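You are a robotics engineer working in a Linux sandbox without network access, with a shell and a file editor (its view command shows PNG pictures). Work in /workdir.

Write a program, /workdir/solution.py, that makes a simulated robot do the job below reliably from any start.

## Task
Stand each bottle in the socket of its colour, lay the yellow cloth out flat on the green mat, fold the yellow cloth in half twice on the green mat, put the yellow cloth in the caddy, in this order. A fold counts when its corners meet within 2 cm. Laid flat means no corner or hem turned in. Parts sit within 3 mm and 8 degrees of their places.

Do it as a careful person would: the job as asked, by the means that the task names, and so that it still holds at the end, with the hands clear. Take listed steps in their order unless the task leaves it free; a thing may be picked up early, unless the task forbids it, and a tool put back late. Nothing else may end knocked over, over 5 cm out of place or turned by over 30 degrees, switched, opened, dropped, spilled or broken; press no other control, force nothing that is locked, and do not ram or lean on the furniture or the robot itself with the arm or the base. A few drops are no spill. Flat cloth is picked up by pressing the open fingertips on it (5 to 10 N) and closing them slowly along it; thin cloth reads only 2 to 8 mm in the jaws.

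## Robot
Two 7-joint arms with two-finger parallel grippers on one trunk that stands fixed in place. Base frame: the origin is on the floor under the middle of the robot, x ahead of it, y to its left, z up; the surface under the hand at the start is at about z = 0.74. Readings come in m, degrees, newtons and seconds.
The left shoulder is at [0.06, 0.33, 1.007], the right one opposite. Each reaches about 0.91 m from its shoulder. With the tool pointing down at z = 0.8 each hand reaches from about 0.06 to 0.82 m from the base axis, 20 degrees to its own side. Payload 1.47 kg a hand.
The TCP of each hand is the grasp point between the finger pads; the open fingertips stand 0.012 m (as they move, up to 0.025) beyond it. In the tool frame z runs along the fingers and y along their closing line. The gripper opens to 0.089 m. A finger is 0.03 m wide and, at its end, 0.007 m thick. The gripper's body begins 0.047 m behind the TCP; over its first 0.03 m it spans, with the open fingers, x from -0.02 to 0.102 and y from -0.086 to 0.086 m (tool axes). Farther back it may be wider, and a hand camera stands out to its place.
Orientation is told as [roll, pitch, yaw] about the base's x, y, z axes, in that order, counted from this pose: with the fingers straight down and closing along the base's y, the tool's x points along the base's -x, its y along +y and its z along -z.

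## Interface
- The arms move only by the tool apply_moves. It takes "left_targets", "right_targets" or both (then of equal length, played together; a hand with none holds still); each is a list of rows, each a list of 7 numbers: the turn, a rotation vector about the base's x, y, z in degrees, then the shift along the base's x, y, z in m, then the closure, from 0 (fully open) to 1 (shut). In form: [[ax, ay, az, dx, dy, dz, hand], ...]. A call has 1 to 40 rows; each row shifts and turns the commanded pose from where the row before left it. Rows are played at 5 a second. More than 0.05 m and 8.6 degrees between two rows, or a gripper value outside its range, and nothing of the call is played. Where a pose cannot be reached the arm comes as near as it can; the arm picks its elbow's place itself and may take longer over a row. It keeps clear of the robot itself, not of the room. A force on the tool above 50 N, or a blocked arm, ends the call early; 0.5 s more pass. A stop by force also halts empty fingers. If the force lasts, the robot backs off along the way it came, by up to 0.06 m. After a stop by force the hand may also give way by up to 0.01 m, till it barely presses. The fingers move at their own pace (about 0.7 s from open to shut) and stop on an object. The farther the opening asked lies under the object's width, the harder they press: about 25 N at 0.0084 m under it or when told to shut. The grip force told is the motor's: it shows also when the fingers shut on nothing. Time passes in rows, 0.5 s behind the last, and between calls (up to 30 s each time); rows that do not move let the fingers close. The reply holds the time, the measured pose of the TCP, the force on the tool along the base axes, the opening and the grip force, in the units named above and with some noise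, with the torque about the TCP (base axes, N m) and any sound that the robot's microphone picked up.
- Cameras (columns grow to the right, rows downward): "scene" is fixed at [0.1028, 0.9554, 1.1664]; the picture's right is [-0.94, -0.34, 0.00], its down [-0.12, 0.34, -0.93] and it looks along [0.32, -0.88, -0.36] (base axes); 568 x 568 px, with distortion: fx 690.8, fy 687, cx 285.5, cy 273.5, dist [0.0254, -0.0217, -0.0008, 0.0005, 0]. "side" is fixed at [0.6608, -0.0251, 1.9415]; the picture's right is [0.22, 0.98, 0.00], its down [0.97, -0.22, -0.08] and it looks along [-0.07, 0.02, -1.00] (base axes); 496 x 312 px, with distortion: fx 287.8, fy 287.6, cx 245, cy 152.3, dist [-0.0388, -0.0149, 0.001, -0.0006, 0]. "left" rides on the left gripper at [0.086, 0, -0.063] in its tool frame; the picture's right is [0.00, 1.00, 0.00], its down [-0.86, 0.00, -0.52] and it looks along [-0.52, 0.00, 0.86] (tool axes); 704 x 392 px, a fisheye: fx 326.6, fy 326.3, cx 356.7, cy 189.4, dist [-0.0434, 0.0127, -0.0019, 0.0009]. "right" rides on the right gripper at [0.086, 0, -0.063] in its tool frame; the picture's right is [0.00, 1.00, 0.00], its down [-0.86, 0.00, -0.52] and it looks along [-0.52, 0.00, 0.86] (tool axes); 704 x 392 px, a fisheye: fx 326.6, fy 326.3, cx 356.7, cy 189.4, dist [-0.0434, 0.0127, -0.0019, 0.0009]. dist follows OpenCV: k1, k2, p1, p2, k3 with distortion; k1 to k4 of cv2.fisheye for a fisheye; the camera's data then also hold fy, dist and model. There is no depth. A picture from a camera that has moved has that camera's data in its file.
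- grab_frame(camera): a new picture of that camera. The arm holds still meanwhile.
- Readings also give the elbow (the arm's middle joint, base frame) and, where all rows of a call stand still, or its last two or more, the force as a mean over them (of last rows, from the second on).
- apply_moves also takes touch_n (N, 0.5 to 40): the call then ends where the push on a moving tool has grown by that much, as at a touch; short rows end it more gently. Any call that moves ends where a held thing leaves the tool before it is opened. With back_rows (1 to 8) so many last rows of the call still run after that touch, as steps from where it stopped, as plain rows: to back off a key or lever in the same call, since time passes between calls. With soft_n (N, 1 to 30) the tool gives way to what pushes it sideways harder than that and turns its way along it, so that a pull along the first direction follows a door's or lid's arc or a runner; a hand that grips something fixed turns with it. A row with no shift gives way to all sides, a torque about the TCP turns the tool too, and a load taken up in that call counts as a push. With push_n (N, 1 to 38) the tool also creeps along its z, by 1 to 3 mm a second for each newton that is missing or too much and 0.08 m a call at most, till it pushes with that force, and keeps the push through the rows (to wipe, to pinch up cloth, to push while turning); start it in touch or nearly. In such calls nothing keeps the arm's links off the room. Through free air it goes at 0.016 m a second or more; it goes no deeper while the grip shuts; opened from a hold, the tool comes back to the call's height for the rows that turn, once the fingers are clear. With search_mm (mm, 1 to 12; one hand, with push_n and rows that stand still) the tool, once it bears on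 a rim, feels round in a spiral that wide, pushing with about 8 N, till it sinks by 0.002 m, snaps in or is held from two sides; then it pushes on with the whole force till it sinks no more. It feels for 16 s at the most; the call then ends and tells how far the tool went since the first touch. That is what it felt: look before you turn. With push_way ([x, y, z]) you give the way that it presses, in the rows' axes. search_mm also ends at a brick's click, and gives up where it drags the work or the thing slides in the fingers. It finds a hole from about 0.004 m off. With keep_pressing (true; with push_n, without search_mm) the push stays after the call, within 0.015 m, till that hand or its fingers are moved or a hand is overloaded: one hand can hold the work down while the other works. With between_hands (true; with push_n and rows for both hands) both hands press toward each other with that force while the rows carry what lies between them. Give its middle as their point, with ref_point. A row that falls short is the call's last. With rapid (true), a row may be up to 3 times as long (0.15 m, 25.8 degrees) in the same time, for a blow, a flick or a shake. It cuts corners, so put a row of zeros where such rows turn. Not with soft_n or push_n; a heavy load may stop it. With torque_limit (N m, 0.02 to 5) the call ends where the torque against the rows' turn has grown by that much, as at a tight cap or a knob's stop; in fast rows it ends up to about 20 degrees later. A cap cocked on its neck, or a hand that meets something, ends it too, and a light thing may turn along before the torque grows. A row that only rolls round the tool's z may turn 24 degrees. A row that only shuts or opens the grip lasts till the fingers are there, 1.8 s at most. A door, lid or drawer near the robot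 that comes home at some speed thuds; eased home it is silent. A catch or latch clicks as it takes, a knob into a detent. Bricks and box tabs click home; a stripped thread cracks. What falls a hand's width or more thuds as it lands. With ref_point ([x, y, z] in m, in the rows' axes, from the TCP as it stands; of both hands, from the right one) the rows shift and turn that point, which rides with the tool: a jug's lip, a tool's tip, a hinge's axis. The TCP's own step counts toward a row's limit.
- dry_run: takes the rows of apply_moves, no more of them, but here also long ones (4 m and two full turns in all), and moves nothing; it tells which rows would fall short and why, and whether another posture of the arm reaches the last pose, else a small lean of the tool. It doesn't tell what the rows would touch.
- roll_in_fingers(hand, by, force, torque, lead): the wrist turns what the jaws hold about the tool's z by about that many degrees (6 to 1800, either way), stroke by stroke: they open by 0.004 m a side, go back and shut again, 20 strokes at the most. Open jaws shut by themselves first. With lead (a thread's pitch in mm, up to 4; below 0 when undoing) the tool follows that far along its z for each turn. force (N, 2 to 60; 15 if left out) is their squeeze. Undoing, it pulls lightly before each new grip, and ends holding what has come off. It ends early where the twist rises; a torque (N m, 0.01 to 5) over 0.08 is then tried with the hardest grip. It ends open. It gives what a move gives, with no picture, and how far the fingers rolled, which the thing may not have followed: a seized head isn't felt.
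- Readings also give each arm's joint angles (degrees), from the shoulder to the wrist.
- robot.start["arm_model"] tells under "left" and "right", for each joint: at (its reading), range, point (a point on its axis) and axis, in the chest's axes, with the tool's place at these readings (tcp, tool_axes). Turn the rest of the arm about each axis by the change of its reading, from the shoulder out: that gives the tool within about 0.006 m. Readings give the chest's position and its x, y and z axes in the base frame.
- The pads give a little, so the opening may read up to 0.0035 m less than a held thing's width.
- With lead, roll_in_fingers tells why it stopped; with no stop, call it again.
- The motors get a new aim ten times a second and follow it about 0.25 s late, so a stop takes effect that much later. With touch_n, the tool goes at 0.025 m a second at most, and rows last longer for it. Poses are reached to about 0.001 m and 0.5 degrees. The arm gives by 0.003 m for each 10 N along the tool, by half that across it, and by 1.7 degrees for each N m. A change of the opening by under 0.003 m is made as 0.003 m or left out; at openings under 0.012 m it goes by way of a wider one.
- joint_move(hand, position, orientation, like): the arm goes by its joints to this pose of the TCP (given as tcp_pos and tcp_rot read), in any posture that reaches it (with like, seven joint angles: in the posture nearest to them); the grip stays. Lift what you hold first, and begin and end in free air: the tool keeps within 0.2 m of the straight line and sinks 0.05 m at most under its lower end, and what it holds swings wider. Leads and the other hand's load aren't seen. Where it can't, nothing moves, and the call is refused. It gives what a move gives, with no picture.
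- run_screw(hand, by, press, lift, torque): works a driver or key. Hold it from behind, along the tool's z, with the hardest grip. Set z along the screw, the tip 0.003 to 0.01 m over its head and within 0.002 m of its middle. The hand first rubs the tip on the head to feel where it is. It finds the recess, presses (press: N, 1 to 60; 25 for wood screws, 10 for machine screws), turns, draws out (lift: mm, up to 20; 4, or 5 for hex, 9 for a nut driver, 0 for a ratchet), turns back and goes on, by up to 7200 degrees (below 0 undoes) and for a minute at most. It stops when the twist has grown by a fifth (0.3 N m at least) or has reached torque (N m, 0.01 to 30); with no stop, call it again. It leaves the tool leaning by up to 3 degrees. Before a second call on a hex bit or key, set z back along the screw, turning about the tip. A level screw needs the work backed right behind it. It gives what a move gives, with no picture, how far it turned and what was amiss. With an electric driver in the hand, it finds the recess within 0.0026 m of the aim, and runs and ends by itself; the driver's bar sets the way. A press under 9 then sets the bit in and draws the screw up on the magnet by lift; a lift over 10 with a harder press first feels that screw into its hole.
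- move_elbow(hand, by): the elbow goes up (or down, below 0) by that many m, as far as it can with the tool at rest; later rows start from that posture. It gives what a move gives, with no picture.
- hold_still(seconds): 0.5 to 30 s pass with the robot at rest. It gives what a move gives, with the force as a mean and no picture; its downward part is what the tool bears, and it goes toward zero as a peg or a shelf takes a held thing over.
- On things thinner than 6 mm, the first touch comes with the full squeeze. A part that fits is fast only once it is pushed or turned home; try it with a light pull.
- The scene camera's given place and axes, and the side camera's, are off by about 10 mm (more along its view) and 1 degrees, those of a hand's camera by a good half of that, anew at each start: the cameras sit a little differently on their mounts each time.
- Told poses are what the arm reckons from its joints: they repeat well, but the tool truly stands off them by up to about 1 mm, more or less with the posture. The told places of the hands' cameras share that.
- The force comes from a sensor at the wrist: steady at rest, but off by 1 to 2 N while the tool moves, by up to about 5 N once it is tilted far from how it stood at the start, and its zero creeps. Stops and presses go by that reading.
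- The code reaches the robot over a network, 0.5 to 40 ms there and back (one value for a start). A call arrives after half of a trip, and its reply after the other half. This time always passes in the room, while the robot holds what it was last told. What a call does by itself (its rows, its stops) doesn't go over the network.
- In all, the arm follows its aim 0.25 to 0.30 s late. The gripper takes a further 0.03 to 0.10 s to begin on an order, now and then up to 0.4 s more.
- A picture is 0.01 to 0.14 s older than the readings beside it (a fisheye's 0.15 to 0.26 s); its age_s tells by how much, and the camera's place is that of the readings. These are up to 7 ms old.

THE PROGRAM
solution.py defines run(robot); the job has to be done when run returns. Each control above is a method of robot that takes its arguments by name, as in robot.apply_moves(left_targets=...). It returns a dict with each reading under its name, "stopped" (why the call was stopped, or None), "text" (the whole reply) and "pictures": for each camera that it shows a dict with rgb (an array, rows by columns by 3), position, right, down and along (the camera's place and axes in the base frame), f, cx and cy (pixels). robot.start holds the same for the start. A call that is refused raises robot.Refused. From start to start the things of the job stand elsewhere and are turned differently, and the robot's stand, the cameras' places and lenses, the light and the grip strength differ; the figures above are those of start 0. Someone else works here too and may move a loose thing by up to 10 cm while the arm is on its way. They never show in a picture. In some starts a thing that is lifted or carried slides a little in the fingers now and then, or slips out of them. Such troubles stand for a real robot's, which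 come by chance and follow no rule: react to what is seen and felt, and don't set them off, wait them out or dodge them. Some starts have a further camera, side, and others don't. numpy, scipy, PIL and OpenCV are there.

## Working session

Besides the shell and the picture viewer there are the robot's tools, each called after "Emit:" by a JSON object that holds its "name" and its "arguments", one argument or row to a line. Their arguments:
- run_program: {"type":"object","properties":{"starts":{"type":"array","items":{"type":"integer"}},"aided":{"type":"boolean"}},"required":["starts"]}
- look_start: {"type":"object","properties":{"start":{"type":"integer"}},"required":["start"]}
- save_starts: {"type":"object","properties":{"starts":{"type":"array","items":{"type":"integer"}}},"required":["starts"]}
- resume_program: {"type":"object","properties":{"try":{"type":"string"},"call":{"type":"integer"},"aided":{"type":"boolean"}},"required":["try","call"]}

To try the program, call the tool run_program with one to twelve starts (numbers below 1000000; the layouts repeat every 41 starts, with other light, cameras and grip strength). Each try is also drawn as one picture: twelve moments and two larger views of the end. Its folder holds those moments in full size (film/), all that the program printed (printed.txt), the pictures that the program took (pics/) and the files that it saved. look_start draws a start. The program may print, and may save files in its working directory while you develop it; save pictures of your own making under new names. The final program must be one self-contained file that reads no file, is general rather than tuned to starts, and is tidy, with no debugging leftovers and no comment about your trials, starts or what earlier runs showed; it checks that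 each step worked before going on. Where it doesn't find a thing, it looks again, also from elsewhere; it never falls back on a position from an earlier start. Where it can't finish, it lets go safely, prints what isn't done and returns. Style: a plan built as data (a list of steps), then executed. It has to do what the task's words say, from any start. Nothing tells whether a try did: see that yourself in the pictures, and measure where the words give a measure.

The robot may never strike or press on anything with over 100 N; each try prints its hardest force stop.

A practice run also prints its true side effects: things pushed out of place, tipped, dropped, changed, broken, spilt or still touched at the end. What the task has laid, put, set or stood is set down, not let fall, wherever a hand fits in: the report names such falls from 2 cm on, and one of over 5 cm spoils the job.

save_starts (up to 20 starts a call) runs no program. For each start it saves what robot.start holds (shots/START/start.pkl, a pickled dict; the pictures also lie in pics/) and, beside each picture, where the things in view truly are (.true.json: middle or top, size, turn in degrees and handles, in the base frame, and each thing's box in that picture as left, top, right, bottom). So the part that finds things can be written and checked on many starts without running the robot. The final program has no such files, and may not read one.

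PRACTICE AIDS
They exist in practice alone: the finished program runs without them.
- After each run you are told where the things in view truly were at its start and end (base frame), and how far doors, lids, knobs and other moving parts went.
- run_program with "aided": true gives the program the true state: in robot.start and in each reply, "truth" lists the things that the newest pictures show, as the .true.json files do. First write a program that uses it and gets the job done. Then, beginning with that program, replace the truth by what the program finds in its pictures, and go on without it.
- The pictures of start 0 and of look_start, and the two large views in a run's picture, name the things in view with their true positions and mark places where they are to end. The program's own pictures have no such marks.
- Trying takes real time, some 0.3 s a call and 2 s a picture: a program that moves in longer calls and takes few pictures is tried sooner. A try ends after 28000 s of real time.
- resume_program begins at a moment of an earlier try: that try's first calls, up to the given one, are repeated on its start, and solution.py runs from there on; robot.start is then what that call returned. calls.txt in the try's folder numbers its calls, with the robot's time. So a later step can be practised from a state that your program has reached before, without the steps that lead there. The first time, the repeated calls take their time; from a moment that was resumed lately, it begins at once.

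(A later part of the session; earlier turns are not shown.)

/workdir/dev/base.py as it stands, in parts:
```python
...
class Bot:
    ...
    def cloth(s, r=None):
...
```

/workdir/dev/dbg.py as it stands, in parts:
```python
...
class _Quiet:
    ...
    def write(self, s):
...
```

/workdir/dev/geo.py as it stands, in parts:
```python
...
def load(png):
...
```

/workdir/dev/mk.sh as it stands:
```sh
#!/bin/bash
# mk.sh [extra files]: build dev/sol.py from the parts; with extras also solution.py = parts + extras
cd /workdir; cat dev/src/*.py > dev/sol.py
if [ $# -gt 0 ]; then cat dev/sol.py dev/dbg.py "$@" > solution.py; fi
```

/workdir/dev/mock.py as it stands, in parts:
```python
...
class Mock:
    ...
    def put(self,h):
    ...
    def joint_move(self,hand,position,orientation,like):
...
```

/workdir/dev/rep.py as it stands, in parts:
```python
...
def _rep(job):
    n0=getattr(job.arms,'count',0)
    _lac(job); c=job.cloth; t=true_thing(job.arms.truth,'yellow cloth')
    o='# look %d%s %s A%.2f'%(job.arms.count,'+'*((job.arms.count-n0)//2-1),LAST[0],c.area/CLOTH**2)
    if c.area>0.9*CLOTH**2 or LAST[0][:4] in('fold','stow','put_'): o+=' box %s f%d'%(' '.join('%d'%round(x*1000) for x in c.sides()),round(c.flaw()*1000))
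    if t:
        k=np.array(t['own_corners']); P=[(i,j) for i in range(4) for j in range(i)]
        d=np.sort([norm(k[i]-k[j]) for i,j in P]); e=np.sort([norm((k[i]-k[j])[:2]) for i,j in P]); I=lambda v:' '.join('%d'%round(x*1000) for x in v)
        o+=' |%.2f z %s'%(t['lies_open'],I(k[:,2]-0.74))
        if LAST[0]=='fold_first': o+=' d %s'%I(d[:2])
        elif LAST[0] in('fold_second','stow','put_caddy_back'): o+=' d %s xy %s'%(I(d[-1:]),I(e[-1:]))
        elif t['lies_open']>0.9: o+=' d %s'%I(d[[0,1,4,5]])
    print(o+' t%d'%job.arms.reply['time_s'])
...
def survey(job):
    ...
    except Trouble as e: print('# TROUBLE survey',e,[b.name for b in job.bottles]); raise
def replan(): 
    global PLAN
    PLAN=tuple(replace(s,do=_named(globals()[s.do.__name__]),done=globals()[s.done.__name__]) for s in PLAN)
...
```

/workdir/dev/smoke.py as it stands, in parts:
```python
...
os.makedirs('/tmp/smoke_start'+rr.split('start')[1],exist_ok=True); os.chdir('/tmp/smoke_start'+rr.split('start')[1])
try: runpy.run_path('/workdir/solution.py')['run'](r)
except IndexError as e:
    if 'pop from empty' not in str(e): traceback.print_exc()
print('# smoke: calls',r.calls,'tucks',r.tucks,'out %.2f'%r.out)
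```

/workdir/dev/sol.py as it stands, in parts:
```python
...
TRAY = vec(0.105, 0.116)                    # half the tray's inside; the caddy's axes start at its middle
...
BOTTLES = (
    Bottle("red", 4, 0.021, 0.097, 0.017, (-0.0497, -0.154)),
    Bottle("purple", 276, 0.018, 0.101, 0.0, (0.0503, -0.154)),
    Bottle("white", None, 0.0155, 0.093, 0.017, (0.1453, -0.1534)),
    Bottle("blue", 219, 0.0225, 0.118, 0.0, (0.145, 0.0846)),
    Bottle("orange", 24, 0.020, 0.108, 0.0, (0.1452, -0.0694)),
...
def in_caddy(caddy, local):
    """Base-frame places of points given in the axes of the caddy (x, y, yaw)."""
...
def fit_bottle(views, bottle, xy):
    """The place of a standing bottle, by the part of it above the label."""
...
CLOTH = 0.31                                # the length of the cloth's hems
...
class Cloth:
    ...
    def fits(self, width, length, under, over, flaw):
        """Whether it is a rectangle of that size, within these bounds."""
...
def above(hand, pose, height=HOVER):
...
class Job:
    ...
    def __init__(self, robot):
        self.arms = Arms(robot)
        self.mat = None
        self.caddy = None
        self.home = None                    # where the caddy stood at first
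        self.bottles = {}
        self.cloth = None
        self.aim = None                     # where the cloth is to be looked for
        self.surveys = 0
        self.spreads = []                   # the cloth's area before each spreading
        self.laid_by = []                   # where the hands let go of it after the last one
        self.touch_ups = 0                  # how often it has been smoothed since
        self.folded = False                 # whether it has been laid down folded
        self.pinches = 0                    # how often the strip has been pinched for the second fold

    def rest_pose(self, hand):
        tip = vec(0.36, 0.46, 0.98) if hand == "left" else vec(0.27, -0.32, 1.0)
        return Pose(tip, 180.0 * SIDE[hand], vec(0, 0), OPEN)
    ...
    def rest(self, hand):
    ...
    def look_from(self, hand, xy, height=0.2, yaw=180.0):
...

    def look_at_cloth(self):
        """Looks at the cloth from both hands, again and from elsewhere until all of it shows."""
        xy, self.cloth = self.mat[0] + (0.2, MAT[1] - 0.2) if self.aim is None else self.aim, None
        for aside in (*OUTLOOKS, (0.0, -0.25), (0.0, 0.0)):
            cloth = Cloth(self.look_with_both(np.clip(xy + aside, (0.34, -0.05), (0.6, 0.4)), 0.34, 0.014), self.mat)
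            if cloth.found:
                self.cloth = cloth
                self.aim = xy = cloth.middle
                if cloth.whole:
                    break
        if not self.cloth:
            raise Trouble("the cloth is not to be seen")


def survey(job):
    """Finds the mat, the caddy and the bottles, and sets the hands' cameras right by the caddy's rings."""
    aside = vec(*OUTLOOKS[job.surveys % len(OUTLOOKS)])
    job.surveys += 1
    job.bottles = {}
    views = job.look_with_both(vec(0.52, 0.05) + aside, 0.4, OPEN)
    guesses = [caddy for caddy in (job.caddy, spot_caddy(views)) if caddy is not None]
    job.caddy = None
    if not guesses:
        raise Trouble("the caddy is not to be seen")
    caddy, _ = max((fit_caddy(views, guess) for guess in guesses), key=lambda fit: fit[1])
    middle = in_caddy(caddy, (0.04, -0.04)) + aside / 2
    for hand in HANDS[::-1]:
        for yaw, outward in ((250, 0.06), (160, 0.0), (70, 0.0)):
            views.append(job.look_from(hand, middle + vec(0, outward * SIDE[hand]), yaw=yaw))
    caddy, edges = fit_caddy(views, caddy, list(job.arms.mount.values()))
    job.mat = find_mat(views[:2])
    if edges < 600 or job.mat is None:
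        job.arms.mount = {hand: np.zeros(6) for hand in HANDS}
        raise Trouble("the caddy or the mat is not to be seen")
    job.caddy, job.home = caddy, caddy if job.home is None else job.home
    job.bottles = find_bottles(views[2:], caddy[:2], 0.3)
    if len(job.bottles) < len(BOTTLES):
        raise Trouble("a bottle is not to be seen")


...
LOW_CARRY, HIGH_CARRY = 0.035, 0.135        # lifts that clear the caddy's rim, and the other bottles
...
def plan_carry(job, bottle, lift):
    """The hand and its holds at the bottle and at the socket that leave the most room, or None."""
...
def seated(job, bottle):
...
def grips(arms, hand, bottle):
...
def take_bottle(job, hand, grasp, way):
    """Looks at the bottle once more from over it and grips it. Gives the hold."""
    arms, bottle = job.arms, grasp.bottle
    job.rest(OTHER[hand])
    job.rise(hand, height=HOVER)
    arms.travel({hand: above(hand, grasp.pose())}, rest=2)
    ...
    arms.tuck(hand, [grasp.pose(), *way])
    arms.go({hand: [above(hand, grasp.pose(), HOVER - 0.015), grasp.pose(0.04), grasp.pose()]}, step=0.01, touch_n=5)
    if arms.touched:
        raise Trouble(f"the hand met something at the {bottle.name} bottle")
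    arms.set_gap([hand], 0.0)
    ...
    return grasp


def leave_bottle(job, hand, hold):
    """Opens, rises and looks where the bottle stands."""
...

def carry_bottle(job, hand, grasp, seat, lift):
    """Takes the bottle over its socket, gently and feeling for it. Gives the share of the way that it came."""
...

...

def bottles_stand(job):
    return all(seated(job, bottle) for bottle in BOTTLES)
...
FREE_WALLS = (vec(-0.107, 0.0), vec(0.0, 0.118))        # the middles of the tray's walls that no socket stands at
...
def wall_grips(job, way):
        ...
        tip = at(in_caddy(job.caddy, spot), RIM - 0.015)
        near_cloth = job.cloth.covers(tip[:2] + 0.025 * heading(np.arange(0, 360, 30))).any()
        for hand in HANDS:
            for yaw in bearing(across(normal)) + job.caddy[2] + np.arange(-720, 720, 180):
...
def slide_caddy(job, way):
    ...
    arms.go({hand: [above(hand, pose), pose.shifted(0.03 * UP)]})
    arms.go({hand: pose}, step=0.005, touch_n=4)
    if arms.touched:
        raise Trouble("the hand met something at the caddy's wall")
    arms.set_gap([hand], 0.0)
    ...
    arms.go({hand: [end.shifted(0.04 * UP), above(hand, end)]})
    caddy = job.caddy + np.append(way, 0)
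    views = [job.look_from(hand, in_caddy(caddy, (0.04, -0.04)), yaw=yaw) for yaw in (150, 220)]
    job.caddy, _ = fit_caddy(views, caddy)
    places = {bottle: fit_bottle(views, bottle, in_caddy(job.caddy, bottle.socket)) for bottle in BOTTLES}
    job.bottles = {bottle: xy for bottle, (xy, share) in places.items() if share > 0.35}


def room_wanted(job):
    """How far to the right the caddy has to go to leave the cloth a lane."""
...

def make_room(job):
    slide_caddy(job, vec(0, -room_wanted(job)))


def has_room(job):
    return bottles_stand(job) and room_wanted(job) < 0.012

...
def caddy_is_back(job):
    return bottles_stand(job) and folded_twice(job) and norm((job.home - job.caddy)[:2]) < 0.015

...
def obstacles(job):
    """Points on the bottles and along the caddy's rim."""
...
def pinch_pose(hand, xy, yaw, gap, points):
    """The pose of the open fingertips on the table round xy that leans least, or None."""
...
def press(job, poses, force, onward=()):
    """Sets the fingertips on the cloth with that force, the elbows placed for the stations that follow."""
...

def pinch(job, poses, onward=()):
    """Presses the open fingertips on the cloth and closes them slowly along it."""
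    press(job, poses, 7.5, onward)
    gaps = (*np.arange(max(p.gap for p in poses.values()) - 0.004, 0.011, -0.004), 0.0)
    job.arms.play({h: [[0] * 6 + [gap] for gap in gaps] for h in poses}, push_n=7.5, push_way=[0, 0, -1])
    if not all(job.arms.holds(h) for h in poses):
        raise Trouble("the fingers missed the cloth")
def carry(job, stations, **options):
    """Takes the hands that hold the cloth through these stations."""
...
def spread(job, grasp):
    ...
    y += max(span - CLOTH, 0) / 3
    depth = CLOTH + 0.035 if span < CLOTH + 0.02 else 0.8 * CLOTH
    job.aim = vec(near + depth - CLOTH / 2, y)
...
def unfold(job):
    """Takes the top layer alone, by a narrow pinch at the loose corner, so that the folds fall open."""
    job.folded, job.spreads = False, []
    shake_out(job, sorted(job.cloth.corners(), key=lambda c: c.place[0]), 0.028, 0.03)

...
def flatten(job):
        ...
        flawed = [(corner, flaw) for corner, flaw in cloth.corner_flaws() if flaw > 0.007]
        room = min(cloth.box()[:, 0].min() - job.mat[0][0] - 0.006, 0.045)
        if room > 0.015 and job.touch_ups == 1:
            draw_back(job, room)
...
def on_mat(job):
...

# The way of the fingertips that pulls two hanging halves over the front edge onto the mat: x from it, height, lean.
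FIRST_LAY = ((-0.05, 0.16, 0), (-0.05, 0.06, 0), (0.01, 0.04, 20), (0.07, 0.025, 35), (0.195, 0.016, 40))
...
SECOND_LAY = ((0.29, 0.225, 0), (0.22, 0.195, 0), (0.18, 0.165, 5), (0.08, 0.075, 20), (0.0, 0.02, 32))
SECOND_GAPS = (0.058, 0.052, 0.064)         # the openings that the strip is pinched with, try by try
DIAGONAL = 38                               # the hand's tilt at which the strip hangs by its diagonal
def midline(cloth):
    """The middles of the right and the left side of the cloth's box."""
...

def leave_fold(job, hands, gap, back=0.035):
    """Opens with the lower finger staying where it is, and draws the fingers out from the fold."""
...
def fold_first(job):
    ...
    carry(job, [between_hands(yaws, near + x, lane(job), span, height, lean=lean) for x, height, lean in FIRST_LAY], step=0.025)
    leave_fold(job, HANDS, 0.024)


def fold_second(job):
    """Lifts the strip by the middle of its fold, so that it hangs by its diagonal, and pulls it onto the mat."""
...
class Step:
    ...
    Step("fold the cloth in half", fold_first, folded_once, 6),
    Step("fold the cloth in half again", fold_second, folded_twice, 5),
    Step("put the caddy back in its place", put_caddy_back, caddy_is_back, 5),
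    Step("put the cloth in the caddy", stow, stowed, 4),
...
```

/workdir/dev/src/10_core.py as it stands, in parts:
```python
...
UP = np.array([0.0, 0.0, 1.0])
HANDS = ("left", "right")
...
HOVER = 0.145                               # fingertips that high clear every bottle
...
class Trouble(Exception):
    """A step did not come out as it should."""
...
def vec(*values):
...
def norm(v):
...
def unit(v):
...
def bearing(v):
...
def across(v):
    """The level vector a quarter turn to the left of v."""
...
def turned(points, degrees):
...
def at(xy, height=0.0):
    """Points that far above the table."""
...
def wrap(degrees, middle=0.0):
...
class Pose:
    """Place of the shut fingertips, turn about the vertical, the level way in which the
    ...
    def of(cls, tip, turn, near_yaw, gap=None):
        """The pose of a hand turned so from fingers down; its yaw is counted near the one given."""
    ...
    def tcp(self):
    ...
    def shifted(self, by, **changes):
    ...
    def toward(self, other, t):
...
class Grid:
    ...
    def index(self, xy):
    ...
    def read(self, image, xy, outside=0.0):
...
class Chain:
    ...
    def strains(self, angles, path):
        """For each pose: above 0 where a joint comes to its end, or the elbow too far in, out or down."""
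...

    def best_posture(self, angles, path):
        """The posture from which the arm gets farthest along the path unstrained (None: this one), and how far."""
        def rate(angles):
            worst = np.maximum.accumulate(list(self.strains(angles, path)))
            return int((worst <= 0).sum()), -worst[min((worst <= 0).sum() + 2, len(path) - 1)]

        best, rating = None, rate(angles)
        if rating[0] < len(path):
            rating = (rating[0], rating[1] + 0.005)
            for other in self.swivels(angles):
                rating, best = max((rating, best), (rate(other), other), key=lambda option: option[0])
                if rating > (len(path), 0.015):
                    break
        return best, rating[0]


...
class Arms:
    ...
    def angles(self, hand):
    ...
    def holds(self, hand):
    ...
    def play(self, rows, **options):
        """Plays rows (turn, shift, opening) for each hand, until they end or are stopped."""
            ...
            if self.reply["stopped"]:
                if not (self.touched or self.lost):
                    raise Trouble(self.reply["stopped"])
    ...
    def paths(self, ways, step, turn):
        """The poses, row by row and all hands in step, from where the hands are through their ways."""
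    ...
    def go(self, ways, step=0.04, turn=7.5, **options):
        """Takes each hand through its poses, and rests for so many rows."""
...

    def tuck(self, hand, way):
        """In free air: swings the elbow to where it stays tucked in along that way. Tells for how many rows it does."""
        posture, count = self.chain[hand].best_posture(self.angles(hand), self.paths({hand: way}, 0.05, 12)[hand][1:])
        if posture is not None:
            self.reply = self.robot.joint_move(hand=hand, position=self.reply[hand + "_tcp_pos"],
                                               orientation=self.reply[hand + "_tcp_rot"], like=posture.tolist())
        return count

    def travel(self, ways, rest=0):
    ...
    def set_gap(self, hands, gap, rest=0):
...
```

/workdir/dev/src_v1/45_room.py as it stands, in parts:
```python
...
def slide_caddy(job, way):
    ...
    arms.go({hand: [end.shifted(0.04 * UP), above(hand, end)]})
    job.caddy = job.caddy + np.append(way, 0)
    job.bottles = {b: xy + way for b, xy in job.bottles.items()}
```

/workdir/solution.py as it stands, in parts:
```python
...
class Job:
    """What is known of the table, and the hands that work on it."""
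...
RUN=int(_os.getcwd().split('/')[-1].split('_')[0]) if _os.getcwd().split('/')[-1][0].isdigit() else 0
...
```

```bash
cd /workdir/dev; python3 - <<'E'
def sub(p, pairs):
    s=open(p).read()
    for a,b in pairs:
        assert s.count(a)==1,(p,a,s.count(a))
        s=s.replace(a,b)
    open(p,'w').write(s)
def between(p,a,b,new):
    s=open(p).read(); i=s.index(a); j=s.index(b,i) if b else len(s); open(p,'w').write(s[:i]+new+s[j:])

sub('src/10_core.py',[
('if not (self.touched or self.lost):','if not (self.touched or self.lost or "search_mm" in options):'),
('''    def tuck(self, hand, way):
        """In free air: swings the elbow to where it stays tucked in along that way. Tells for how many rows it does."""
        posture, count = self.chain[hand].best_posture(self.angles(hand), self.paths({hand: way}, 0.05, 12)[hand][1:])
        if posture is not None:
            self.reply = self.robot.joint_move(hand=hand, position=self.reply[hand + "_tcp_pos"],
                                               orientation=self.reply[hand + "_tcp_rot"], like=posture.tolist())
        return count
''','''    def meets(self, hand, pose, force, step=0.005):
        """Goes to the pose, feeling for things in the way. A touch counts when a second try confirms it."""
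        for _ in range(2):
            self.go({hand: pose}, step=step, touch_n=force)
            if not self.touched:
                return False
        return True

    def tuck(self, hand, way):
        """In free air: swings the elbow to where it stays tucked in along that way. Tells for how many rows it does."""
        chain, path = self.chain[hand], self.paths({hand: way}, 0.05, 12)[hand][1:]
        posture = chain.best_posture(self.angles(hand), path)
        if posture is not None:
            self.reply = self.robot.joint_move(hand=hand, position=self.reply[hand + "_tcp_pos"],
                                               orientation=self.reply[hand + "_tcp_rot"], like=posture.tolist())
        return chain.rate(self.angles(hand), path)[0]
'''),
('''    def best_posture(self, angles, path):
        """The posture from which the arm gets farthest along the path unstrained (None: this one), and how far."""
        def rate(angles):
            worst = np.maximum.accumulate(list(self.strains(angles, path)))
            return int((worst <= 0).sum()), -worst[min((worst <= 0).sum() + 2, len(path) - 1)]

        best, rating = None, rate(angles)
''','''    def rate(self, angles, path):
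        """For how many poses of the path the arm stays unstrained, and how much it has to spare just after them."""
        worst = np.maximum.accumulate(list(self.strains(angles, path)))
        return int((worst <= 0).sum()), -worst[min((worst <= 0).sum() + 2, len(path) - 1)]

    def best_posture(self, angles, path):
        """The posture from which the arm gets farthest along the path unstrained (None: this one)."""
        best, rating = None, self.rate(angles, path)
'''),
('max((rating, best), (rate(other), other)','max((rating, best), (self.rate(other, path), other)'),
('        return best, rating[0]\n','        return best\n'),
])

sub('src/30_job.py',[
('''        self.home = None                    # where the caddy stood at first
''','''        self.home = None                    # where the caddy stood before it was slid aside
'''),
('''        self.pinches = 0                    # how often the strip has been pinched for the second fold
''','''        self.pinches = 0                    # how often the strip has been pinched for the second fold
        self.fold_way = None                # toward the corner where the two folds meet
        self.relaid = 0                     # how often it has been laid down anew since the second fold
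'''),
('''    job.caddy, job.home = caddy, caddy if job.home is None else job.home
''','''    job.caddy = caddy
'''),
('''    def look_at_cloth(self):''','''    def look_at_caddy(self, hand):
        """Looks where the caddy is by now and which bottles stand in their sockets."""
        self.bottles = {}
        views = [self.look_from(hand, in_caddy(self.caddy, (0.04, -0.04)), yaw=yaw) for yaw in (150, 220)]
        caddy, edges = fit_caddy(views, self.caddy)
        if edges < 120:
            raise Trouble("the caddy is not where it was")
        places = {bottle: fit_bottle(views, bottle, in_caddy(caddy, bottle.socket)) for bottle in BOTTLES}
        self.caddy, self.bottles = caddy, {bottle: xy for bottle, (xy, share) in places.items() if share > 0.35}

    def look_at_cloth(self):'''),
])

sub('src/45_room.py',[
('''    arms.go({hand: pose}, step=0.005, touch_n=4)
    if arms.touched:
''','''    if arms.meets(hand, pose, 4):
'''),
('''    caddy = job.caddy + np.append(way, 0)
    views = [job.look_from(hand, in_caddy(caddy, (0.04, -0.04)), yaw=yaw) for yaw in (150, 220)]
    job.caddy, _ = fit_caddy(views, caddy)
    places = {bottle: fit_bottle(views, bottle, in_caddy(job.caddy, bottle.socket)) for bottle in BOTTLES}
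    job.bottles = {bottle: xy for bottle, (xy, share) in places.items() if share > 0.35}
''','''    job.caddy = job.caddy + np.append(way, 0)
    job.look_at_caddy(hand)
'''),
('''def make_room(job):
''','''def make_room(job):
    job.home = job.caddy if job.home is None else job.home
'''),
('''    return bottles_stand(job) and folded_twice(job) and norm((job.home - job.caddy)[:2]) < 0.015''',
 '''    return folded_twice(job) and (job.home is None or norm((job.home - job.caddy)[:2]) < 0.015)'''),
('''    return bottles_stand(job) and room_wanted(job) < 0.012''','''    return room_wanted(job) < 0.012'''),
])

sub('src/40_bottles.py',[
('''    arms.go({hand: [above(hand, grasp.pose(), HOVER - 0.015), grasp.pose(0.04), grasp.pose()]}, step=0.01, touch_n=5)
    if arms.touched:
''','''    arms.go({hand: above(hand, grasp.pose(), HOVER - 0.015)})
    if arms.meets(hand, grasp.pose(), 5):
'''),
])
between('src/40_bottles.py','def carry_bottle','def bottles_stand','''def carry_bottle(arms, hand, grasp, seat, lift):
    """Takes the bottle over its socket, gently and feeling for it. Tells whether it got there."""
    arms.go({hand: grasp.pose(lift, True)}, step=0.012, rest=1)
    legs = int(max(norm(seat.xy - grasp.xy) / 0.05, abs(seat.yaw - grasp.yaw) / 50)) + 1
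    for leg in range(1, legs + 1):
        if not grips(arms, hand, grasp.bottle) or arms.meets(hand, grasp.toward(seat, leg / legs).pose(lift, True), 2.5):
            return False
    return grips(arms, hand, grasp.bottle)


def lower_bottle(arms, hand, hold):
    """Lowers the bottle until it bears. Tells whether that is as deep as the floor."""
    if arms.meets(hand, hold.pose(-0.003, True), 3.5, 0.004) and arms.pose(hand).tip[2] > hold.pose(0.003).tip[2]:
        arms.play({hand: [[0] * 7] * 5}, push_n=5, push_way=[0, 0, -1])
    return arms.pose(hand).tip[2] < hold.pose(0.015).tip[2]


def seat_bottle(arms, hand, seat):
    """Lowers the bottle into its socket, feeling for it if it bears on the rim. Tells whether it went in."""
    if not lower_bottle(arms, hand, seat) and grips(arms, hand, seat.bottle):
        arms.play({hand: [[0] * 7] * 3}, push_n=8, push_way=[0, 0, -1], search_mm=6)
    return arms.pose(hand).tip[2] < seat.pose(0.015).tip[2]


def stand_back(job, hand, grasp, seat):
    """Stands a bottle that has slid in the fingers on the tray's floor, at the nearest place on its way."""
    arms, way, room = job.arms, seat.xy - grasp.xy, TRAY - grasp.bottle.radius - 0.012
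    came = share = np.clip((arms.pose(hand).tcp[:2] - grasp.xy) @ way / (way @ way), 0, 1)
    while share > 0 and (abs(turned(grasp.toward(seat, share).xy - job.caddy[:2], -job.caddy[2])) > room).any():
        share = max(share - 0.02, 0)
    spot = grasp.toward(seat, share)
    if arms.holds(hand) and share < came:
        lift = max(arms.pose(hand).tip[2] - spot.pose().tip[2], 2 * LOW_CARRY + 0.008)
        arms.go({hand: [grasp.toward(seat, came).pose(lift, True), spot.pose(lift, True)]}, step=0.008)
    if arms.holds(hand):
        lower_bottle(arms, hand, spot)
    leave_bottle(job, hand, spot)


def stand_bottle(job):
    """Stands the bottle that is easiest to get at in its socket."""
    arms, waiting = job.arms, [b for b in job.bottles if not seated(job, b)]
    plans = (plan_carry(job, b, lift) for lift in (LOW_CARRY, HIGH_CARRY) for b in waiting)
    hand, grasp, seat, lift = next(filter(None, plans), (None,) * 4)
    if hand is None:
        raise Trouble("the hands can't get at any bottle")
    grasp = take_bottle(job, hand, grasp, [grasp.pose(lift), seat.pose(lift), seat.pose(), above(hand, seat.pose())])
    if not (carry_bottle(arms, hand, grasp, seat, lift) and seat_bottle(arms, hand, seat)):
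        stand_back(job, hand, grasp, seat)
        raise Trouble(f"the {seat.bottle.name} bottle slid in the fingers")
    leave_bottle(job, hand, seat)
    if bottles_stand(job):
        job.look_at_caddy(hand)


''')

sub('src/50_spread.py',[
('''def pinch(job, poses, onward=()):
    """Presses the open fingertips on the cloth and closes them slowly along it."""
    press(job, poses, 7.5, onward)
    gaps = (*np.arange(max(p.gap for p in poses.values()) - 0.004, 0.011, -0.004), 0.0)
    job.arms.play({h: [[0] * 6 + [gap] for gap in gaps] for h in poses}, push_n=7.5, push_way=[0, 0, -1])
''','''def pinch(job, poses, onward=(), toward=np.zeros(2)):
    """Presses the open fingertips on the cloth and closes them slowly along it; the one toward that way stays put."""
    press(job, poses, 7.5, onward)
    gaps = (*np.arange(max(p.gap for p in poses.values()) - 0.004, 0.011, -0.004), 0.0)
    rows = [[0, 0, 0, *(toward * (0.002 if gap else 0.004)), 0, gap] for gap in gaps]
    job.arms.play({h: rows for h in poses}, push_n=7.5, push_way=[0, 0, -1])
'''),
('depth = CLOTH + 0.035 if','depth = CLOTH + 0.042 if'),
('job.mat[0][0] - 0.006, 0.045)','job.mat[0][0] - 0.015, 0.045)'),
('if room > 0.015 and job.touch_ups == 1:','if room > 0.012 and job.touch_ups == 1:'),
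])

between('src/60_fold.py','# The way of the fingertips that pulls','SECOND_GAPS','''# The ways of the fingertips that pull two hanging halves over the front edge onto the mat: x from it, height, lean.
FIRST_LAY = ((-0.05, 0.16, 0), (-0.05, 0.06, 0), (0.01, 0.04, 20), (0.07, 0.025, 35), (0.195, 0.016, 40))
SECOND_LAY = ((-0.07, 0.235, 8), (-0.07, 0.125, 8), (0.01, 0.055, 20), (0.07, 0.028, 35), (0.25, 0.02, 35))
''')
between('src/60_fold.py','def fold_second',None,'''def over_the_edge(job, slant):
    """The left hand's stations that lay down a cloth hanging by its diagonal; the hand is tilted sideways by slant."""
    near, y = job.mat[0][0], job.mat[1][1] - 0.15
    return [{"left": Pose.of(at((near + x, y), height), Rotation.from_euler("zxy", (90, -slant, lean), degrees=True), 90)}
            for x, height, lean in SECOND_LAY]


def lay_down(job, stations, way):
    """Lets the hanging cloth come to rest at the first station, lays it down that way and lets go."""
    job.aim = stations[-1]["left"].tip[:2] - 0.1 * way
    carry(job, stations[:1], step=0.02, rest=6)
    carry(job, stations[1:], step=0.02)
    job.fold_way = way
    leave_fold(job, ["left"], 0.028, 0.03)


def fold_second(job):
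    """Lifts the strip by the middle of its fold, so that it hangs by its diagonal, and pulls it onto the mat."""
    arms, (right, left) = job.arms, midline(job.cloth)
    forward, gap = -across(unit(left - right)), SECOND_GAPS[job.pinches % len(SECOND_GAPS)]
    job.pinches, job.relaid = job.pinches + 1, 0
    job.rest("right")
    pose = pinch_pose("left", (left + right) / 2 + (CLOTH / 4 - 0.021) * forward, bearing(forward) + 180, gap, obstacles(job))
    stations = over_the_edge(job, DIAGONAL)
    pinch(job, {"left": pose}, stations)
    if arms.gap("left") > 0.0095:
        arms.play({"left": [[0] * 6 + [g] for g in np.arange(0.016, gap + 0.005, 0.004)]}, push_n=7.5, push_way=[0, 0, -1])
        raise Trouble("the cloth bunched in the fingers")
    carry(job, [{"left": pose.shifted(SECOND_LAY[0][1] * UP, lean=DIAGONAL * forward)}], step=0.02)
    lay_down(job, stations, vec(1, 0))


def lift_by_corner(job, onward):
    """Takes all four layers at the corner where the folds meet, and lifts until they hang."""
    box, outline = job.cloth.box(), job.cloth.outline
    k = np.argmax(box @ job.fold_way)
    out = unit(box[k] - box[k - 2])
    corner = box[k] + out * ((outline - box[k]) @ out).max()
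    job.rest("right")
    pose = pinch_pose("left", corner - 0.01 * out, wrap(bearing(out) + 90, 150), 0.044, obstacles(job))
    pinch(job, {"left": pose}, onward, toward=-out)
    if job.arms.gap("left") < 0.0028:
        job.arms.set_gap(["left"], 0.044, rest=1)
        raise Trouble("the fingers missed some of the layers")
    carry(job, [{"left": Pose(at(corner - back * out, height), pose.yaw, -lean * out)}
                for back, height, lean in ((0.035, 0.05, 10), (0.15, 0.21, 0), (0.17, 0.27, 0))], step=0.02)


def even_out(job):
    """Lets the layers hang straight from the corner that joins them, and lays them down anew."""
    job.relaid += 1
    stations = over_the_edge(job, 0)
    lift_by_corner(job, stations)
    lay_down(job, stations, vec(1, 0))


def folded_once(job):
    return on_mat(job) and job.cloth.fits(CLOTH / 2, CLOTH, 0.012, np.array([0.012, 0.012, 0.018, 0.018]), 0.012)


def folded_twice(job):
    return on_mat(job) and job.cloth.fits(CLOTH / 2, CLOTH / 2, 0.012, 0.016, 0.014)


def quartered(job):
    """Whether the cloth is folded twice, or near enough to be evened out."""
    rough = job.relaid < 2 and job.cloth.fits(CLOTH / 2, CLOTH / 2, 0.035, 0.06, 0.06)
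    return job.fold_way is not None and (rough or folded_twice(job))


# ---------------------------------------------------------------- into the caddy

# The way that lays the hanging cloth along the tray's diagonal: how far from its middle to the free corner, height, lean.
TRAY_LAY = ((-0.115, 0.26, 0), (-0.115, 0.212, 0), (-0.075, 0.178, 5), (0.025, 0.08, 20), (0.10, 0.024, 30))


def stow(job):
    """Brings the folded cloth in over the tray's free corner, and lays it down from the bottles toward that corner."""
    job.look_at_caddy("left")
    way = turned(unit(sum(FREE_WALLS)), job.caddy[2])
    yaw = min(wrap(bearing(way) + vec(90, 270), 150), key=lambda yaw: abs(yaw - 150))
    entry, *stations = [{"left": Pose(at(job.caddy[:2] + along * way, height), yaw, -lean * way)}
                        for along, height, lean in ((0.06, 0.27, 0), *TRAY_LAY)]
    lift_by_corner(job, [entry, *stations])
    carry(job, [entry], step=0.025)
    lay_down(job, stations, way)


def stowed(job):
    inside = abs(turned(job.cloth.outline - job.caddy[:2], -job.caddy[2])) < TRAY + 0.004
    return inside.all() and job.cloth.fits(CLOTH / 2, CLOTH / 2, 0.014, 0.018, 0.018)
''')
sub('src/60_fold.py',[('def leave_fold(job, hands, gap, back=0.035):','def leave_fold(job, hands, gap, back):'),('leave_fold(job, HANDS, 0.024)','leave_fold(job, HANDS, 0.024, 0.035)')])
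sub('src/50_spread.py',[('    job.folded, job.spreads = False, []\n','    job.folded, job.spreads = False, []\n'),
('''    cloth = job.cloth
    if job.folded and''','''    cloth, job.fold_way = job.cloth, None
    if job.folded and''')])
sub('src/70_plan.py',[('''fold_second, folded_twice, 5),
''','''fold_second, quartered, 5),
    Step("even out the layers", even_out, folded_twice, 8),
''')])
E
cat > lim.py <<'E'
PLAN=tuple(replace(s,tries=n) for s,n in zip(PLAN,(12,2,9,2,3,3,2,2)))
E
python3 - <<'E'
p='/workdir/dev/rep.py'; s=open(p).read()
s=s.replace("LAST[0][:4] in('fold','stow','put_')","LAST[0][:4] in('fold','stow','put_','even')").replace("in('fold_second','stow','put_caddy_back')","in('fold_second','stow','put_caddy_back','even_out')")
s=s.replace("def replan():","""_fit_caddy=fit_caddy
def fit_caddy(v,*a):
    r=_fit_caddy(v,*a); print('   caddy',r,len(v)); return r
def replan():""")
open(p,'w').write(s)
E
./mk.sh dev/rep.py dev/lim.py; sed -n 1,200p smoke.py >/dev/null; cat > /tmp/t.py <<'E'
import sys; sys.path.insert(0,'/workdir/dev')
from mock import *
import runpy,os,itertools
os.makedirs('/tmp/smoke_start1',exist_ok=True); os.chdir('/tmp/smoke_start1')
G=runpy.run_path('/workdir/dev/sol.py')
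for n,l in itertools.product((0.24,0.29,0.34),(0.40,0.5)):
    job=G['Job'](Mock()); job.mat=(np.array([n,l-0.75]),np.array([n+0.54,l]))
    for sl in (38,0):
        st=G['over_the_edge'](job,sl); print(n,l,sl,[ (int(1000*G['slack']('left',s['left'])), int(np.linalg.norm(G['reachable']('left',s['left']).lean-s['left'].lean))) for s in st])
E
python3 /tmp/t.py
```

```text
0.24 0.4 38 [(36, 0), (-44, 18), (31, 0), (143, 0), (133, 0)]
0.24 0.4 0 [(83, 0), (-14, 4), (52, 0), (172, 0), (102, 0)]
0.24 0.5 38 [(95, 0), (23, 0), (83, 0), (182, 0), (105, 0)]
0.24 0.5 0 [(78, 0), (-23, 7), (43, 0), (165, 0), (107, 0)]
0.29 0.4 38 [(57, 0), (-14, 5), (78, 0), (191, 0), (84, 0)]
0.29 0.4 0 [(102, 0), (14, 0), (99, 0), (221, 0), (53, 0)]
0.29 0.5 38 [(111, 0), (47, 0), (123, 0), (224, 0), (58, 0)]
0.29 0.5 0 [(96, 0), (5, 0), (91, 0), (215, 0), (57, 0)]
0.34 0.4 38 [(85, 0), (23, 0), (125, 0), (212, 0), (35, 0)]
0.34 0.4 0 [(128, 0), (50, 0), (147, 0), (181, 0), (3, 0)]
0.34 0.5 38 [(134, 0), (78, 0), (165, 0), (179, 0), (11, 0)]
0.34 0.5 0 [(122, 0), (41, 0), (139, 0), (187, 0), (7, 0)]
```

```bash
cd /workdir/dev; sed -i 's/SECOND_LAY = ((-0.07, 0.235, 8), (-0.07, 0.125, 8)/SECOND_LAY = ((-0.07, 0.235, 10), (-0.07, 0.125, 15)/' src/60_fold.py; sed -i 's/self.s\[h+._finger_gap.\]=max((1-r\[6\])\*OPEN,0.002)/self.s[h+"_finger_gap"]=max((1-r[6])*OPEN,getattr(self,"held",0.004))/' mock.py
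cat > smoke2.py <<'E'
# smoke2.py RUN 'step:picture numbers' ...: runs single steps of solution.py on the stand-in with that run's pictures
import os,sys,runpy,traceback,types
from mock import *
rr=sys.argv[1]; r=Mock(); P=lambda n: pickle.load(open('/workdir/runs/%s/v%03d.pkl'%(rr,int(n)),'rb'))
os.makedirs('/tmp/smoke_start'+rr.split('start')[1],exist_ok=True); os.chdir('/tmp/smoke_start'+rr.split('start')[1])
S=types.ModuleType('S'); sys.modules['S']=S; exec(compile(open('/workdir/solution.py').read(),'solution.py','exec'),S.__dict__)
job=S.Job(r); r.frames=[P(n) for n in range(1,9)]; S.survey(job)
for a in sys.argv[2:]:
    name,nums=a.split(':'); r.frames=[P(n) for n in nums.split(',') if n]; c=r.calls
    try: print('#',name,eval(name,S.__dict__,dict(job=job,r=r)),r.calls-c,'left',len(r.frames))
    except Exception as e: print('#',name,'RAISED',repr(e)); isinstance(e,S.Trouble) or traceback.print_exc()
print('# smoke: calls',r.calls,'tucks',r.tucks,'out %.2f'%r.out)
E
./mk.sh dev/rep.py dev/lim.py; python3 smoke2.py 055_start115 'setattr(r,"held",0.042):' 'stand_bottle(job):9,10' 'setattr(r,"held",0.021):' 'stand_back(job,"right",*plan_carry(job,BOTTLES[1],0.035)[1:3]):11' 'setattr(r,"held",0.004):' 'job.look_at_cloth():33,34' 'fold_second(job):' 'job.look_at_cloth():35,36' 'quartered(job):' 'even_out(job):' 'stow(job):37,38' 'job.look_at_cloth():41,42' 'stowed(job):'; grep caddy /tmp/smoke_start115/log.txt
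```

```text
# setattr(r,"held",0.042) None 0 left 0
# stand_bottle(job) None 11 left 0
# setattr(r,"held",0.021) None 0 left 0
   caddy (array([  0.5196,   0.094 , 274.2791]), 491) 2
   caddy (array([  0.5157,   0.0987, 274.7649]), 3044) 8Traceback (most recent call last):
  File "/workdir/dev/smoke2.py", line 9, in <module>
    name,nums=a.split(':'); r.frames=[P(n) for n in nums.split(',') if n]; c=r.calls
    ^^^^^^^^^
ValueError: too many values to unpack (expected 2)
```

```bash
cd /workdir/dev; sed -i "s/name,nums=a.split(':')/name,nums=a.rsplit(':',1)/" smoke2.py; python3 smoke2.py 055_start115 'setattr(r,"held",0.042):' 'stand_bottle(job):9,10' 'setattr(r,"held",0.021):' 'stand_back(job,"right",*plan_carry(job,BOTTLES[1],0.135)[1:3]):11' 'setattr(r,"held",0.004):' 'job.look_at_cloth():33,34' 'fold_second(job):' 'job.look_at_cloth():35,36' 'quartered(job):' 'even_out(job):' 'stow(job):37,38' 'job.look_at_cloth():41,42' 'stowed(job):' 2>&1 | cut -c1-150; grep caddy /tmp/smoke_start115/log.txt
```

```text
# setattr(r,"held",0.042) None 0 left 0
# stand_bottle(job) None 11 left 0
# setattr(r,"held",0.021) None 0 left 0
# stand_back(job,"right",*plan_carry(job,BOTTLES[1],0.135)[1:3]) None 2 left 0
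# setattr(r,"held",0.004) None 0 left 0
# look 13 start A0.53 |0.53 z 3 5 1 1 t0
# job.look_at_cloth() None 2 left 0
# fold_second(job) None 11 left 0
# look 15 start A0.27 |0.27 z 1 15 6 9 t0
# job.look_at_cloth() None 2 left 0
# quartered(job) True 0 left 0
# even_out(job) None 11 left 0
# stow(job) None 14 left 0
# look 19 start A0.30 |0.31 z 5 5 9 3 t0
# job.look_at_cloth() None 2 left 0
# stowed(job) False 0 left 0
# smoke: calls 64 tucks 5 out 0.44
   caddy (array([  0.5196,   0.094 , 274.2791]), 491) 2
   caddy (array([  0.5157,   0.0987, 274.7649]), 3044) 8
   caddy (array([  0.5135,   0.0892, 273.9568]), 417) 2
```

Emit:
{"name": "run_program", "arguments": {
  "starts": [120,121,122,123,124,125,126,127,128,129,130,131],
  "aided": true
}}

```text
start 120: the program ran to its end; ended at 613 s after 300 calls; force stops 0; side effects: none; picture: runs/064_start120/film.png
truly, at the start (base frame, m): bike wash bottle middle [0.418, -0.117, 0.803], turned -110.0 degrees; wet lube bottle middle [0.41, -0.039, 0.799], turned -97.0 degrees; chain cleaner bottle middle [0.42, 0.035, 0.798], turned -84.0 degrees; dry lube bottle middle [0.522, 0.037, 0.799], turned -70.0 degrees; frame polish bottle middle [0.515, -0.035, 0.794], turned -70.0 degrees; tyre sealant bottle middle [0.524, -0.115, 0.801], turned -70.0 degrees; yellow cloth middle [0.508, 0.328, 0.758], its own corners [[0.548, 0.189, 0.741], [0.554, 0.335, 0.747], [0.371, 0.401, 0.741], [0.602, 0.357, 0.741]], 32% lying open; green mat top [0.61, 0.125, 0.74], turned -90.0 degrees; caddy top [0.475, -0.041, 0.744], turned -90.0 degrees; care caddy middle [0.51, -0.075, 0.755], turned -90.0 degrees; folded red jersey middle [0.505, -0.375, 0.771], turned -89.0 degrees; folded red jersey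 middle [0.515, -0.371, 0.75], turned -91.0 degrees
truly, at the end (base frame, m): bike wash bottle middle [0.62, 0.044, 0.803], turned -105.0 degrees; wet lube bottle middle [0.62, -0.033, 0.799], turned -97.0 degrees; chain cleaner bottle middle [0.619, -0.111, 0.798], turned -84.0 degrees; dry lube bottle middle [0.62, -0.196, 0.799], turned -70.0 degrees; frame polish bottle middle [0.525, -0.195, 0.794], turned -68.0 degrees; tyre sealant bottle middle [0.424, -0.194, 0.801], turned -70.0 degrees; yellow cloth middle [0.474, 0.31, 0.742], its own corners [[0.398, 0.467, 0.741], [0.409, 0.455, 0.764], [0.402, 0.152, 0.759], [0.402, 0.163, 0.752]], 53% lying open; green mat top [0.61, 0.125, 0.74], turned -90.0 degrees; caddy top [0.475, -0.041, 0.744], turned -90.0 degrees; new bearing middle [0.638, 0.613, 0.762], turned -90.0 degrees; care caddy middle [0.51, -0.075, 0.755], turned -90.0 degrees
# TROUBLE stand_bottle the purple bottle slid in the fingers t116
# look 26 stand_bottle A0.32 |0.32 z 1 7 1 1 t281
# look 28 spread(2,0) A0.51 |0.50 z 18 1 1 1 t330
# TROUBLE flatten the fingers missed the cloth t346
# look 30 spread(2,1) A0.52 |0.51 z 15 1 10 1 t358
# look 32 spread(2,3) A0.40 |0.40 z 10 9 7 12 t400
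# look 34 spread(3?,0) A1.01 box 309 311 312 319 f25 |0.96 z 11 21 7 1 d 282 288 400 432 t436
# look 36 draw_back A1.03 box 308 315 315 318 f26 |0.97 z 11 21 5 1 d 283 293 409 436 t454
# look 38 iron A1.04 box 310 315 315 317 f19 |0.99 z 4 22 6 1 d 295 296 418 446 t499
# look 40 iron A1.04 box 309 311 316 319 f5 |0.99 z 4 16 5 1 d 307 308 437 446 t525
# look 42 spread(0,3) A1.03 box 310 312 314 320 f15 |0.97 z 20 17 5 1 d 298 299 420 437 t565
# look 44 draw_back A1.04 box 314 315 317 317 f13 |1.00 z 19 19 4 1 d 300 304 423 442 t579
# look 46 fold_first A0.53 box 158 158 315 317 f13 |0.53 z 1 24 19 12 d 13 28 t613
Not done: lay the cloth out flat
Not done: fold the cloth in half
Not done: fold the cloth in half again
Not done: even out the layers
Not done: put the caddy back in its place
Not done: put the cloth in the caddy
# real 1164

start 121: the program ran to its end; ended at 763 s after 380 calls; force stops 0; side effects: none; picture: runs/064_start121/film.png
truly, at the start (base frame, m): bike wash bottle middle [0.569, 0.135, 0.803], turned 152.0 degrees; wet lube bottle middle [0.648, 0.131, 0.799], turned 164.0 degrees; chain cleaner bottle middle [0.719, 0.11, 0.798], turned 177.0 degrees; dry lube bottle middle [0.706, 0.009, 0.799], turned -169.0 degrees; frame polish bottle middle [0.636, 0.027, 0.794], turned -169.0 degrees; tyre sealant bottle middle [0.555, 0.03, 0.801], turned -169.0 degrees; yellow cloth middle [0.545, 0.326, 0.759], its own corners [[0.572, 0.202, 0.741], [0.573, 0.329, 0.741], [0.435, 0.42, 0.741], [0.66, 0.362, 0.741]], 32% lying open; green mat top [0.61, 0.125, 0.74], turned -90.0 degrees; caddy top [0.636, 0.067, 0.744], turned 171.0 degrees; folded red jersey middle [0.505, -0.375, 0.771], turned -89.0 degrees; folded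 red jersey middle [0.515, -0.371, 0.75], turned -91.0 degrees; care caddy middle [0.597, 0.038, 0.755], turned 171.0 degrees; red junior jersey middle [0.823, 0.349, 0.772], its own corners (two of the hem, then the upper outer ends) [[0.744, 0.345, 0.741], [0.816, 0.353, 0.741], [0.872, 0.251, 0.741], [0.768, 0.426, 0.741]], the middle of its top edge [0.907, 0.327, 0.745], 21% lying open
truly, at the end (base frame, m): bike wash bottle middle [0.696, -0.204, 0.803], turned 153.0 degrees; wet lube bottle middle [0.621, -0.193, 0.799], turned 150.0 degrees; chain cleaner bottle middle [0.543, -0.181, 0.798], turned 178.0 degrees; dry lube bottle middle [0.461, -0.168, 0.799], turned -174.0 degrees; frame polish bottle middle [0.476, -0.075, 0.794], turned -169.0 degrees; tyre sealant bottle middle [0.49, 0.025, 0.801], turned -169.0 degrees; yellow cloth middle [0.521, 0.308, 0.741], its own corners [[0.68, 0.164, 0.753], [0.372, 0.152, 0.745], [0.362, 0.46, 0.741], [0.653, 0.454, 0.753]], 99% lying open; green mat top [0.61, 0.125, 0.74], turned -90.0 degrees; caddy top [0.635, -0.049, 0.744], turned 171.0 degrees; new bearing middle [0.638, 0.613, 0.762], turned -90.0 degrees; scrap tin middle [0.725, 0.575, 0.754], turned -90.0 degrees; care caddy middle [0.596, -0.078, 0.755], turned 171.0 degrees; red junior jersey middle [0.823, 0.349, 0.772], its own corners (two of the hem, then the upper outer ends) [[0.744, 0.345, 0.741], [0.816, 0.353, 0.741], [0.872, 0.251, 0.741], [0.768, 0.426, 0.741]], the middle of its top edge [0.907, 0.327, 0.745], 21% lying open; short black stem middle [0.83, 0.623, 0.778], turned 0.0 degrees
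# TROUBLE stand_bottle the white bottle slid in the fingers t122
# look 26 stand_bottle A0.32 |0.32 z 1 1 1 1 t277
# look 30 make_room A0.32 |0.32 z 1 1 1 1 t308
# look 32 spread(2,0) A0.54 |0.53 z 12 1 16 1 t354
# look 34 spread(2?,1) A0.90 box 250 296 319 324 f31 |0.87 z 1 13 4 1 t397
# look 36 spread(3,0) A1.01 box 305 310 313 317 f12 |0.97 z 18 1 2 14 d 281 289 416 417 t437
# look 38 draw_back A1.03 box 311 313 313 317 f13 |0.98 z 17 1 2 14 d 287 293 420 424 t451
# look 40 iron A1.04 box 313 313 314 316 f7 |1.00 z 13 1 2 17 d 304 308 433 440 t491
# look 42 fold_first A0.53 box 159 159 316 317 f4 |0.52 z 1 3 9 1 d 8 9 t535
# look 44 fold_second A0.27 box 153 153 166 170 f16 |0.28 z 1 6 1 8 d 31 xy 31 t581
# look 46 even_out A0.29 box 145 166 170 198 f19 |0.29 z 1 5 1 12 d 65 xy 65 t618
# look 48 even_out A0.33 box 155 178 200 214 f53 |0.33 z 1 6 1 16 d 129 xy 129 t654
# TROUBLE shake_out the fingers missed the cloth t667
# TROUBLE unfold the fingers missed the cloth t667
# TROUBLE flatten the fingers missed the cloth t667
# look 50 shake_out A0.33 |0.33 z 1 4 1 16 t675
# look 52 spread(2?,0?) A0.67 |0.65 z 1 7 1 1 t710
# look 54 spread(3,0) A1.01 box 309 310 311 314 f14 |0.97 z 14 4 1 13 d 284 288 407 430 t747
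# look 56 draw_back A1.03 box 312 312 312 317 f14 |0.99 z 13 5 1 13 d 291 291 413 435 t763
Not done: lay the cloth out flat
Not done: fold the cloth in half
Not done: fold the cloth in half again
Not done: even out the layers
Not done: put the caddy back in its place
Not done: put the cloth in the caddy
# real 1412

start 122: the program ran to its end; ended at 664 s after 337 calls; force stops 2, the hardest at 67 N; side effects: none; picture: runs/064_start122/film.png
truly, at the start (base frame, m): bike wash bottle middle [0.368, -0.117, 0.803], turned -110.0 degrees; wet lube bottle middle [0.36, -0.039, 0.799], turned -97.0 degrees; chain cleaner bottle middle [0.37, 0.035, 0.798], turned -84.0 degrees; dry lube bottle middle [0.472, 0.037, 0.799], turned -70.0 degrees; frame polish bottle middle [0.465, -0.035, 0.794], turned -70.0 degrees; tyre sealant bottle middle [0.474, -0.115, 0.801], turned -70.0 degrees; yellow cloth middle [0.531, 0.316, 0.758], its own corners [[0.559, 0.178, 0.741], [0.563, 0.326, 0.741], [0.451, 0.442, 0.741], [0.627, 0.314, 0.741]], 33% lying open; green mat top [0.56, 0.125, 0.74], turned -90.0 degrees; caddy top [0.425, -0.041, 0.744], turned -90.0 degrees; care caddy middle [0.46, -0.075, 0.755], turned -90.0 degrees; folded red jersey middle [0.455, -0.375, 0.771], turned -89.0 degrees; folded red jersey middle [0.465, -0.37, 0.75], turned -91.0 degrees; red junior jersey middle [0.773, 0.35, 0.772], its own corners (two of the hem, then the upper outer ends) [[0.694, 0.345, 0.741], [0.766, 0.354, 0.741], [0.822, 0.251, 0.741], [0.718, 0.426, 0.741]], the middle of its top edge [0.857, 0.327, 0.745], 21% lying open
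truly, at the end (base frame, m): bike wash bottle middle [0.569, 0.042, 0.803], turned -108.0 degrees; wet lube bottle middle [0.571, -0.034, 0.799], turned -97.0 degrees; chain cleaner bottle middle [0.57, -0.112, 0.798], turned -84.0 degrees; dry lube bottle middle [0.569, -0.196, 0.799], turned -70.0 degrees; frame polish bottle middle [0.474, -0.196, 0.794], turned -70.0 degrees; tyre sealant bottle middle [0.375, -0.195, 0.801], turned -68.0 degrees; yellow cloth middle [0.416, 0.317, 0.757], its own corners [[0.299, 0.22, 0.755], [0.48, 0.229, 0.741], [0.451, 0.212, 0.754], [0.458, 0.29, 0.742]], 24% lying open; green mat top [0.56, 0.125, 0.74], turned -90.0 degrees; caddy top [0.425, -0.041, 0.744], turned -90.0 degrees; new bearing middle [0.588, 0.613, 0.762], turned -90.0 degrees; scrap tin middle [0.675, 0.575, 0.754], turned -90.0 degrees; care caddy middle [0.46, -0.075, 0.755], turned -90.0 degrees; short black stem middle [0.78, 0.623, 0.778], turned 0.0 degrees
# look 24 stand_bottle A0.33 |0.33 z 1 1 1 1 t250
# look 26 spread(2,0?) A0.35 |0.35 z 8 7 1 1 t290
# look 28 spread(2?,1) A0.81 |0.78 z 1 14 35 3 t325
# look 30 spread(3?,0) A0.89 |0.86 z 8 15 1 1 t361
# look 32 spread(0,1) A1.01 box 307 309 315 318 f19 |0.98 z 13 15 1 1 d 292 295 418 439 t399
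# look 34 draw_back A1.03 box 314 315 315 316 f22 |1.00 z 6 20 1 1 d 295 300 420 445 t414
# look 36 iron A1.04 box 314 315 315 316 f16 |1.00 z 6 20 1 1 d 297 301 423 444 t438
# look 38 iron A1.04 box 314 314 316 317 f5 |1.00 z 6 14 1 1 d 308 312 440 444 t458
# look 40 fold_first A0.53 box 157 158 317 318 f7 |0.52 z 1 1 2 3 d 2 3 t498
# look 42 fold_second A0.27 box 155 156 166 169 f12 |0.27 z 4 1 7 1 d 21 xy 21 t540
# look 46 stow A0.28 box 151 165 167 171 f19 |0.27 z 8 6 14 6 d 29 xy 29 t585
# TROUBLE even_out the hands can't get at the cloth t587
# look 48 even_out A0.28 box 151 164 166 172 f19 |0.27 z 8 6 14 6 d 29 xy 29 t589
# TROUBLE even_out the hands can't get at the cloth t590
# look 50 even_out A0.28 box 151 164 166 172 f19 |0.27 z 8 6 14 6 d 29 xy 29 t592
# look 52 shake_out A0.26 |0.27 z 5 1 35 18 t622
# TROUBLE flatten stopped in row 10 (left hand): the force on the tool passed its limit  t649
# look 54 spread(2?,0) A0.24 |0.24 z 15 1 14 2 t663
Not done: lay the cloth out flat
Not done: fold the cloth in half
Not done: fold the cloth in half again
Not done: even out the layers
Not done: put the caddy back in its place
Not done: put the cloth in the caddy
# real 1367

start 123: the program ran to its end; ended at 805 s after 390 calls; force stops 0; side effects: none; picture: runs/064_start123/film.png
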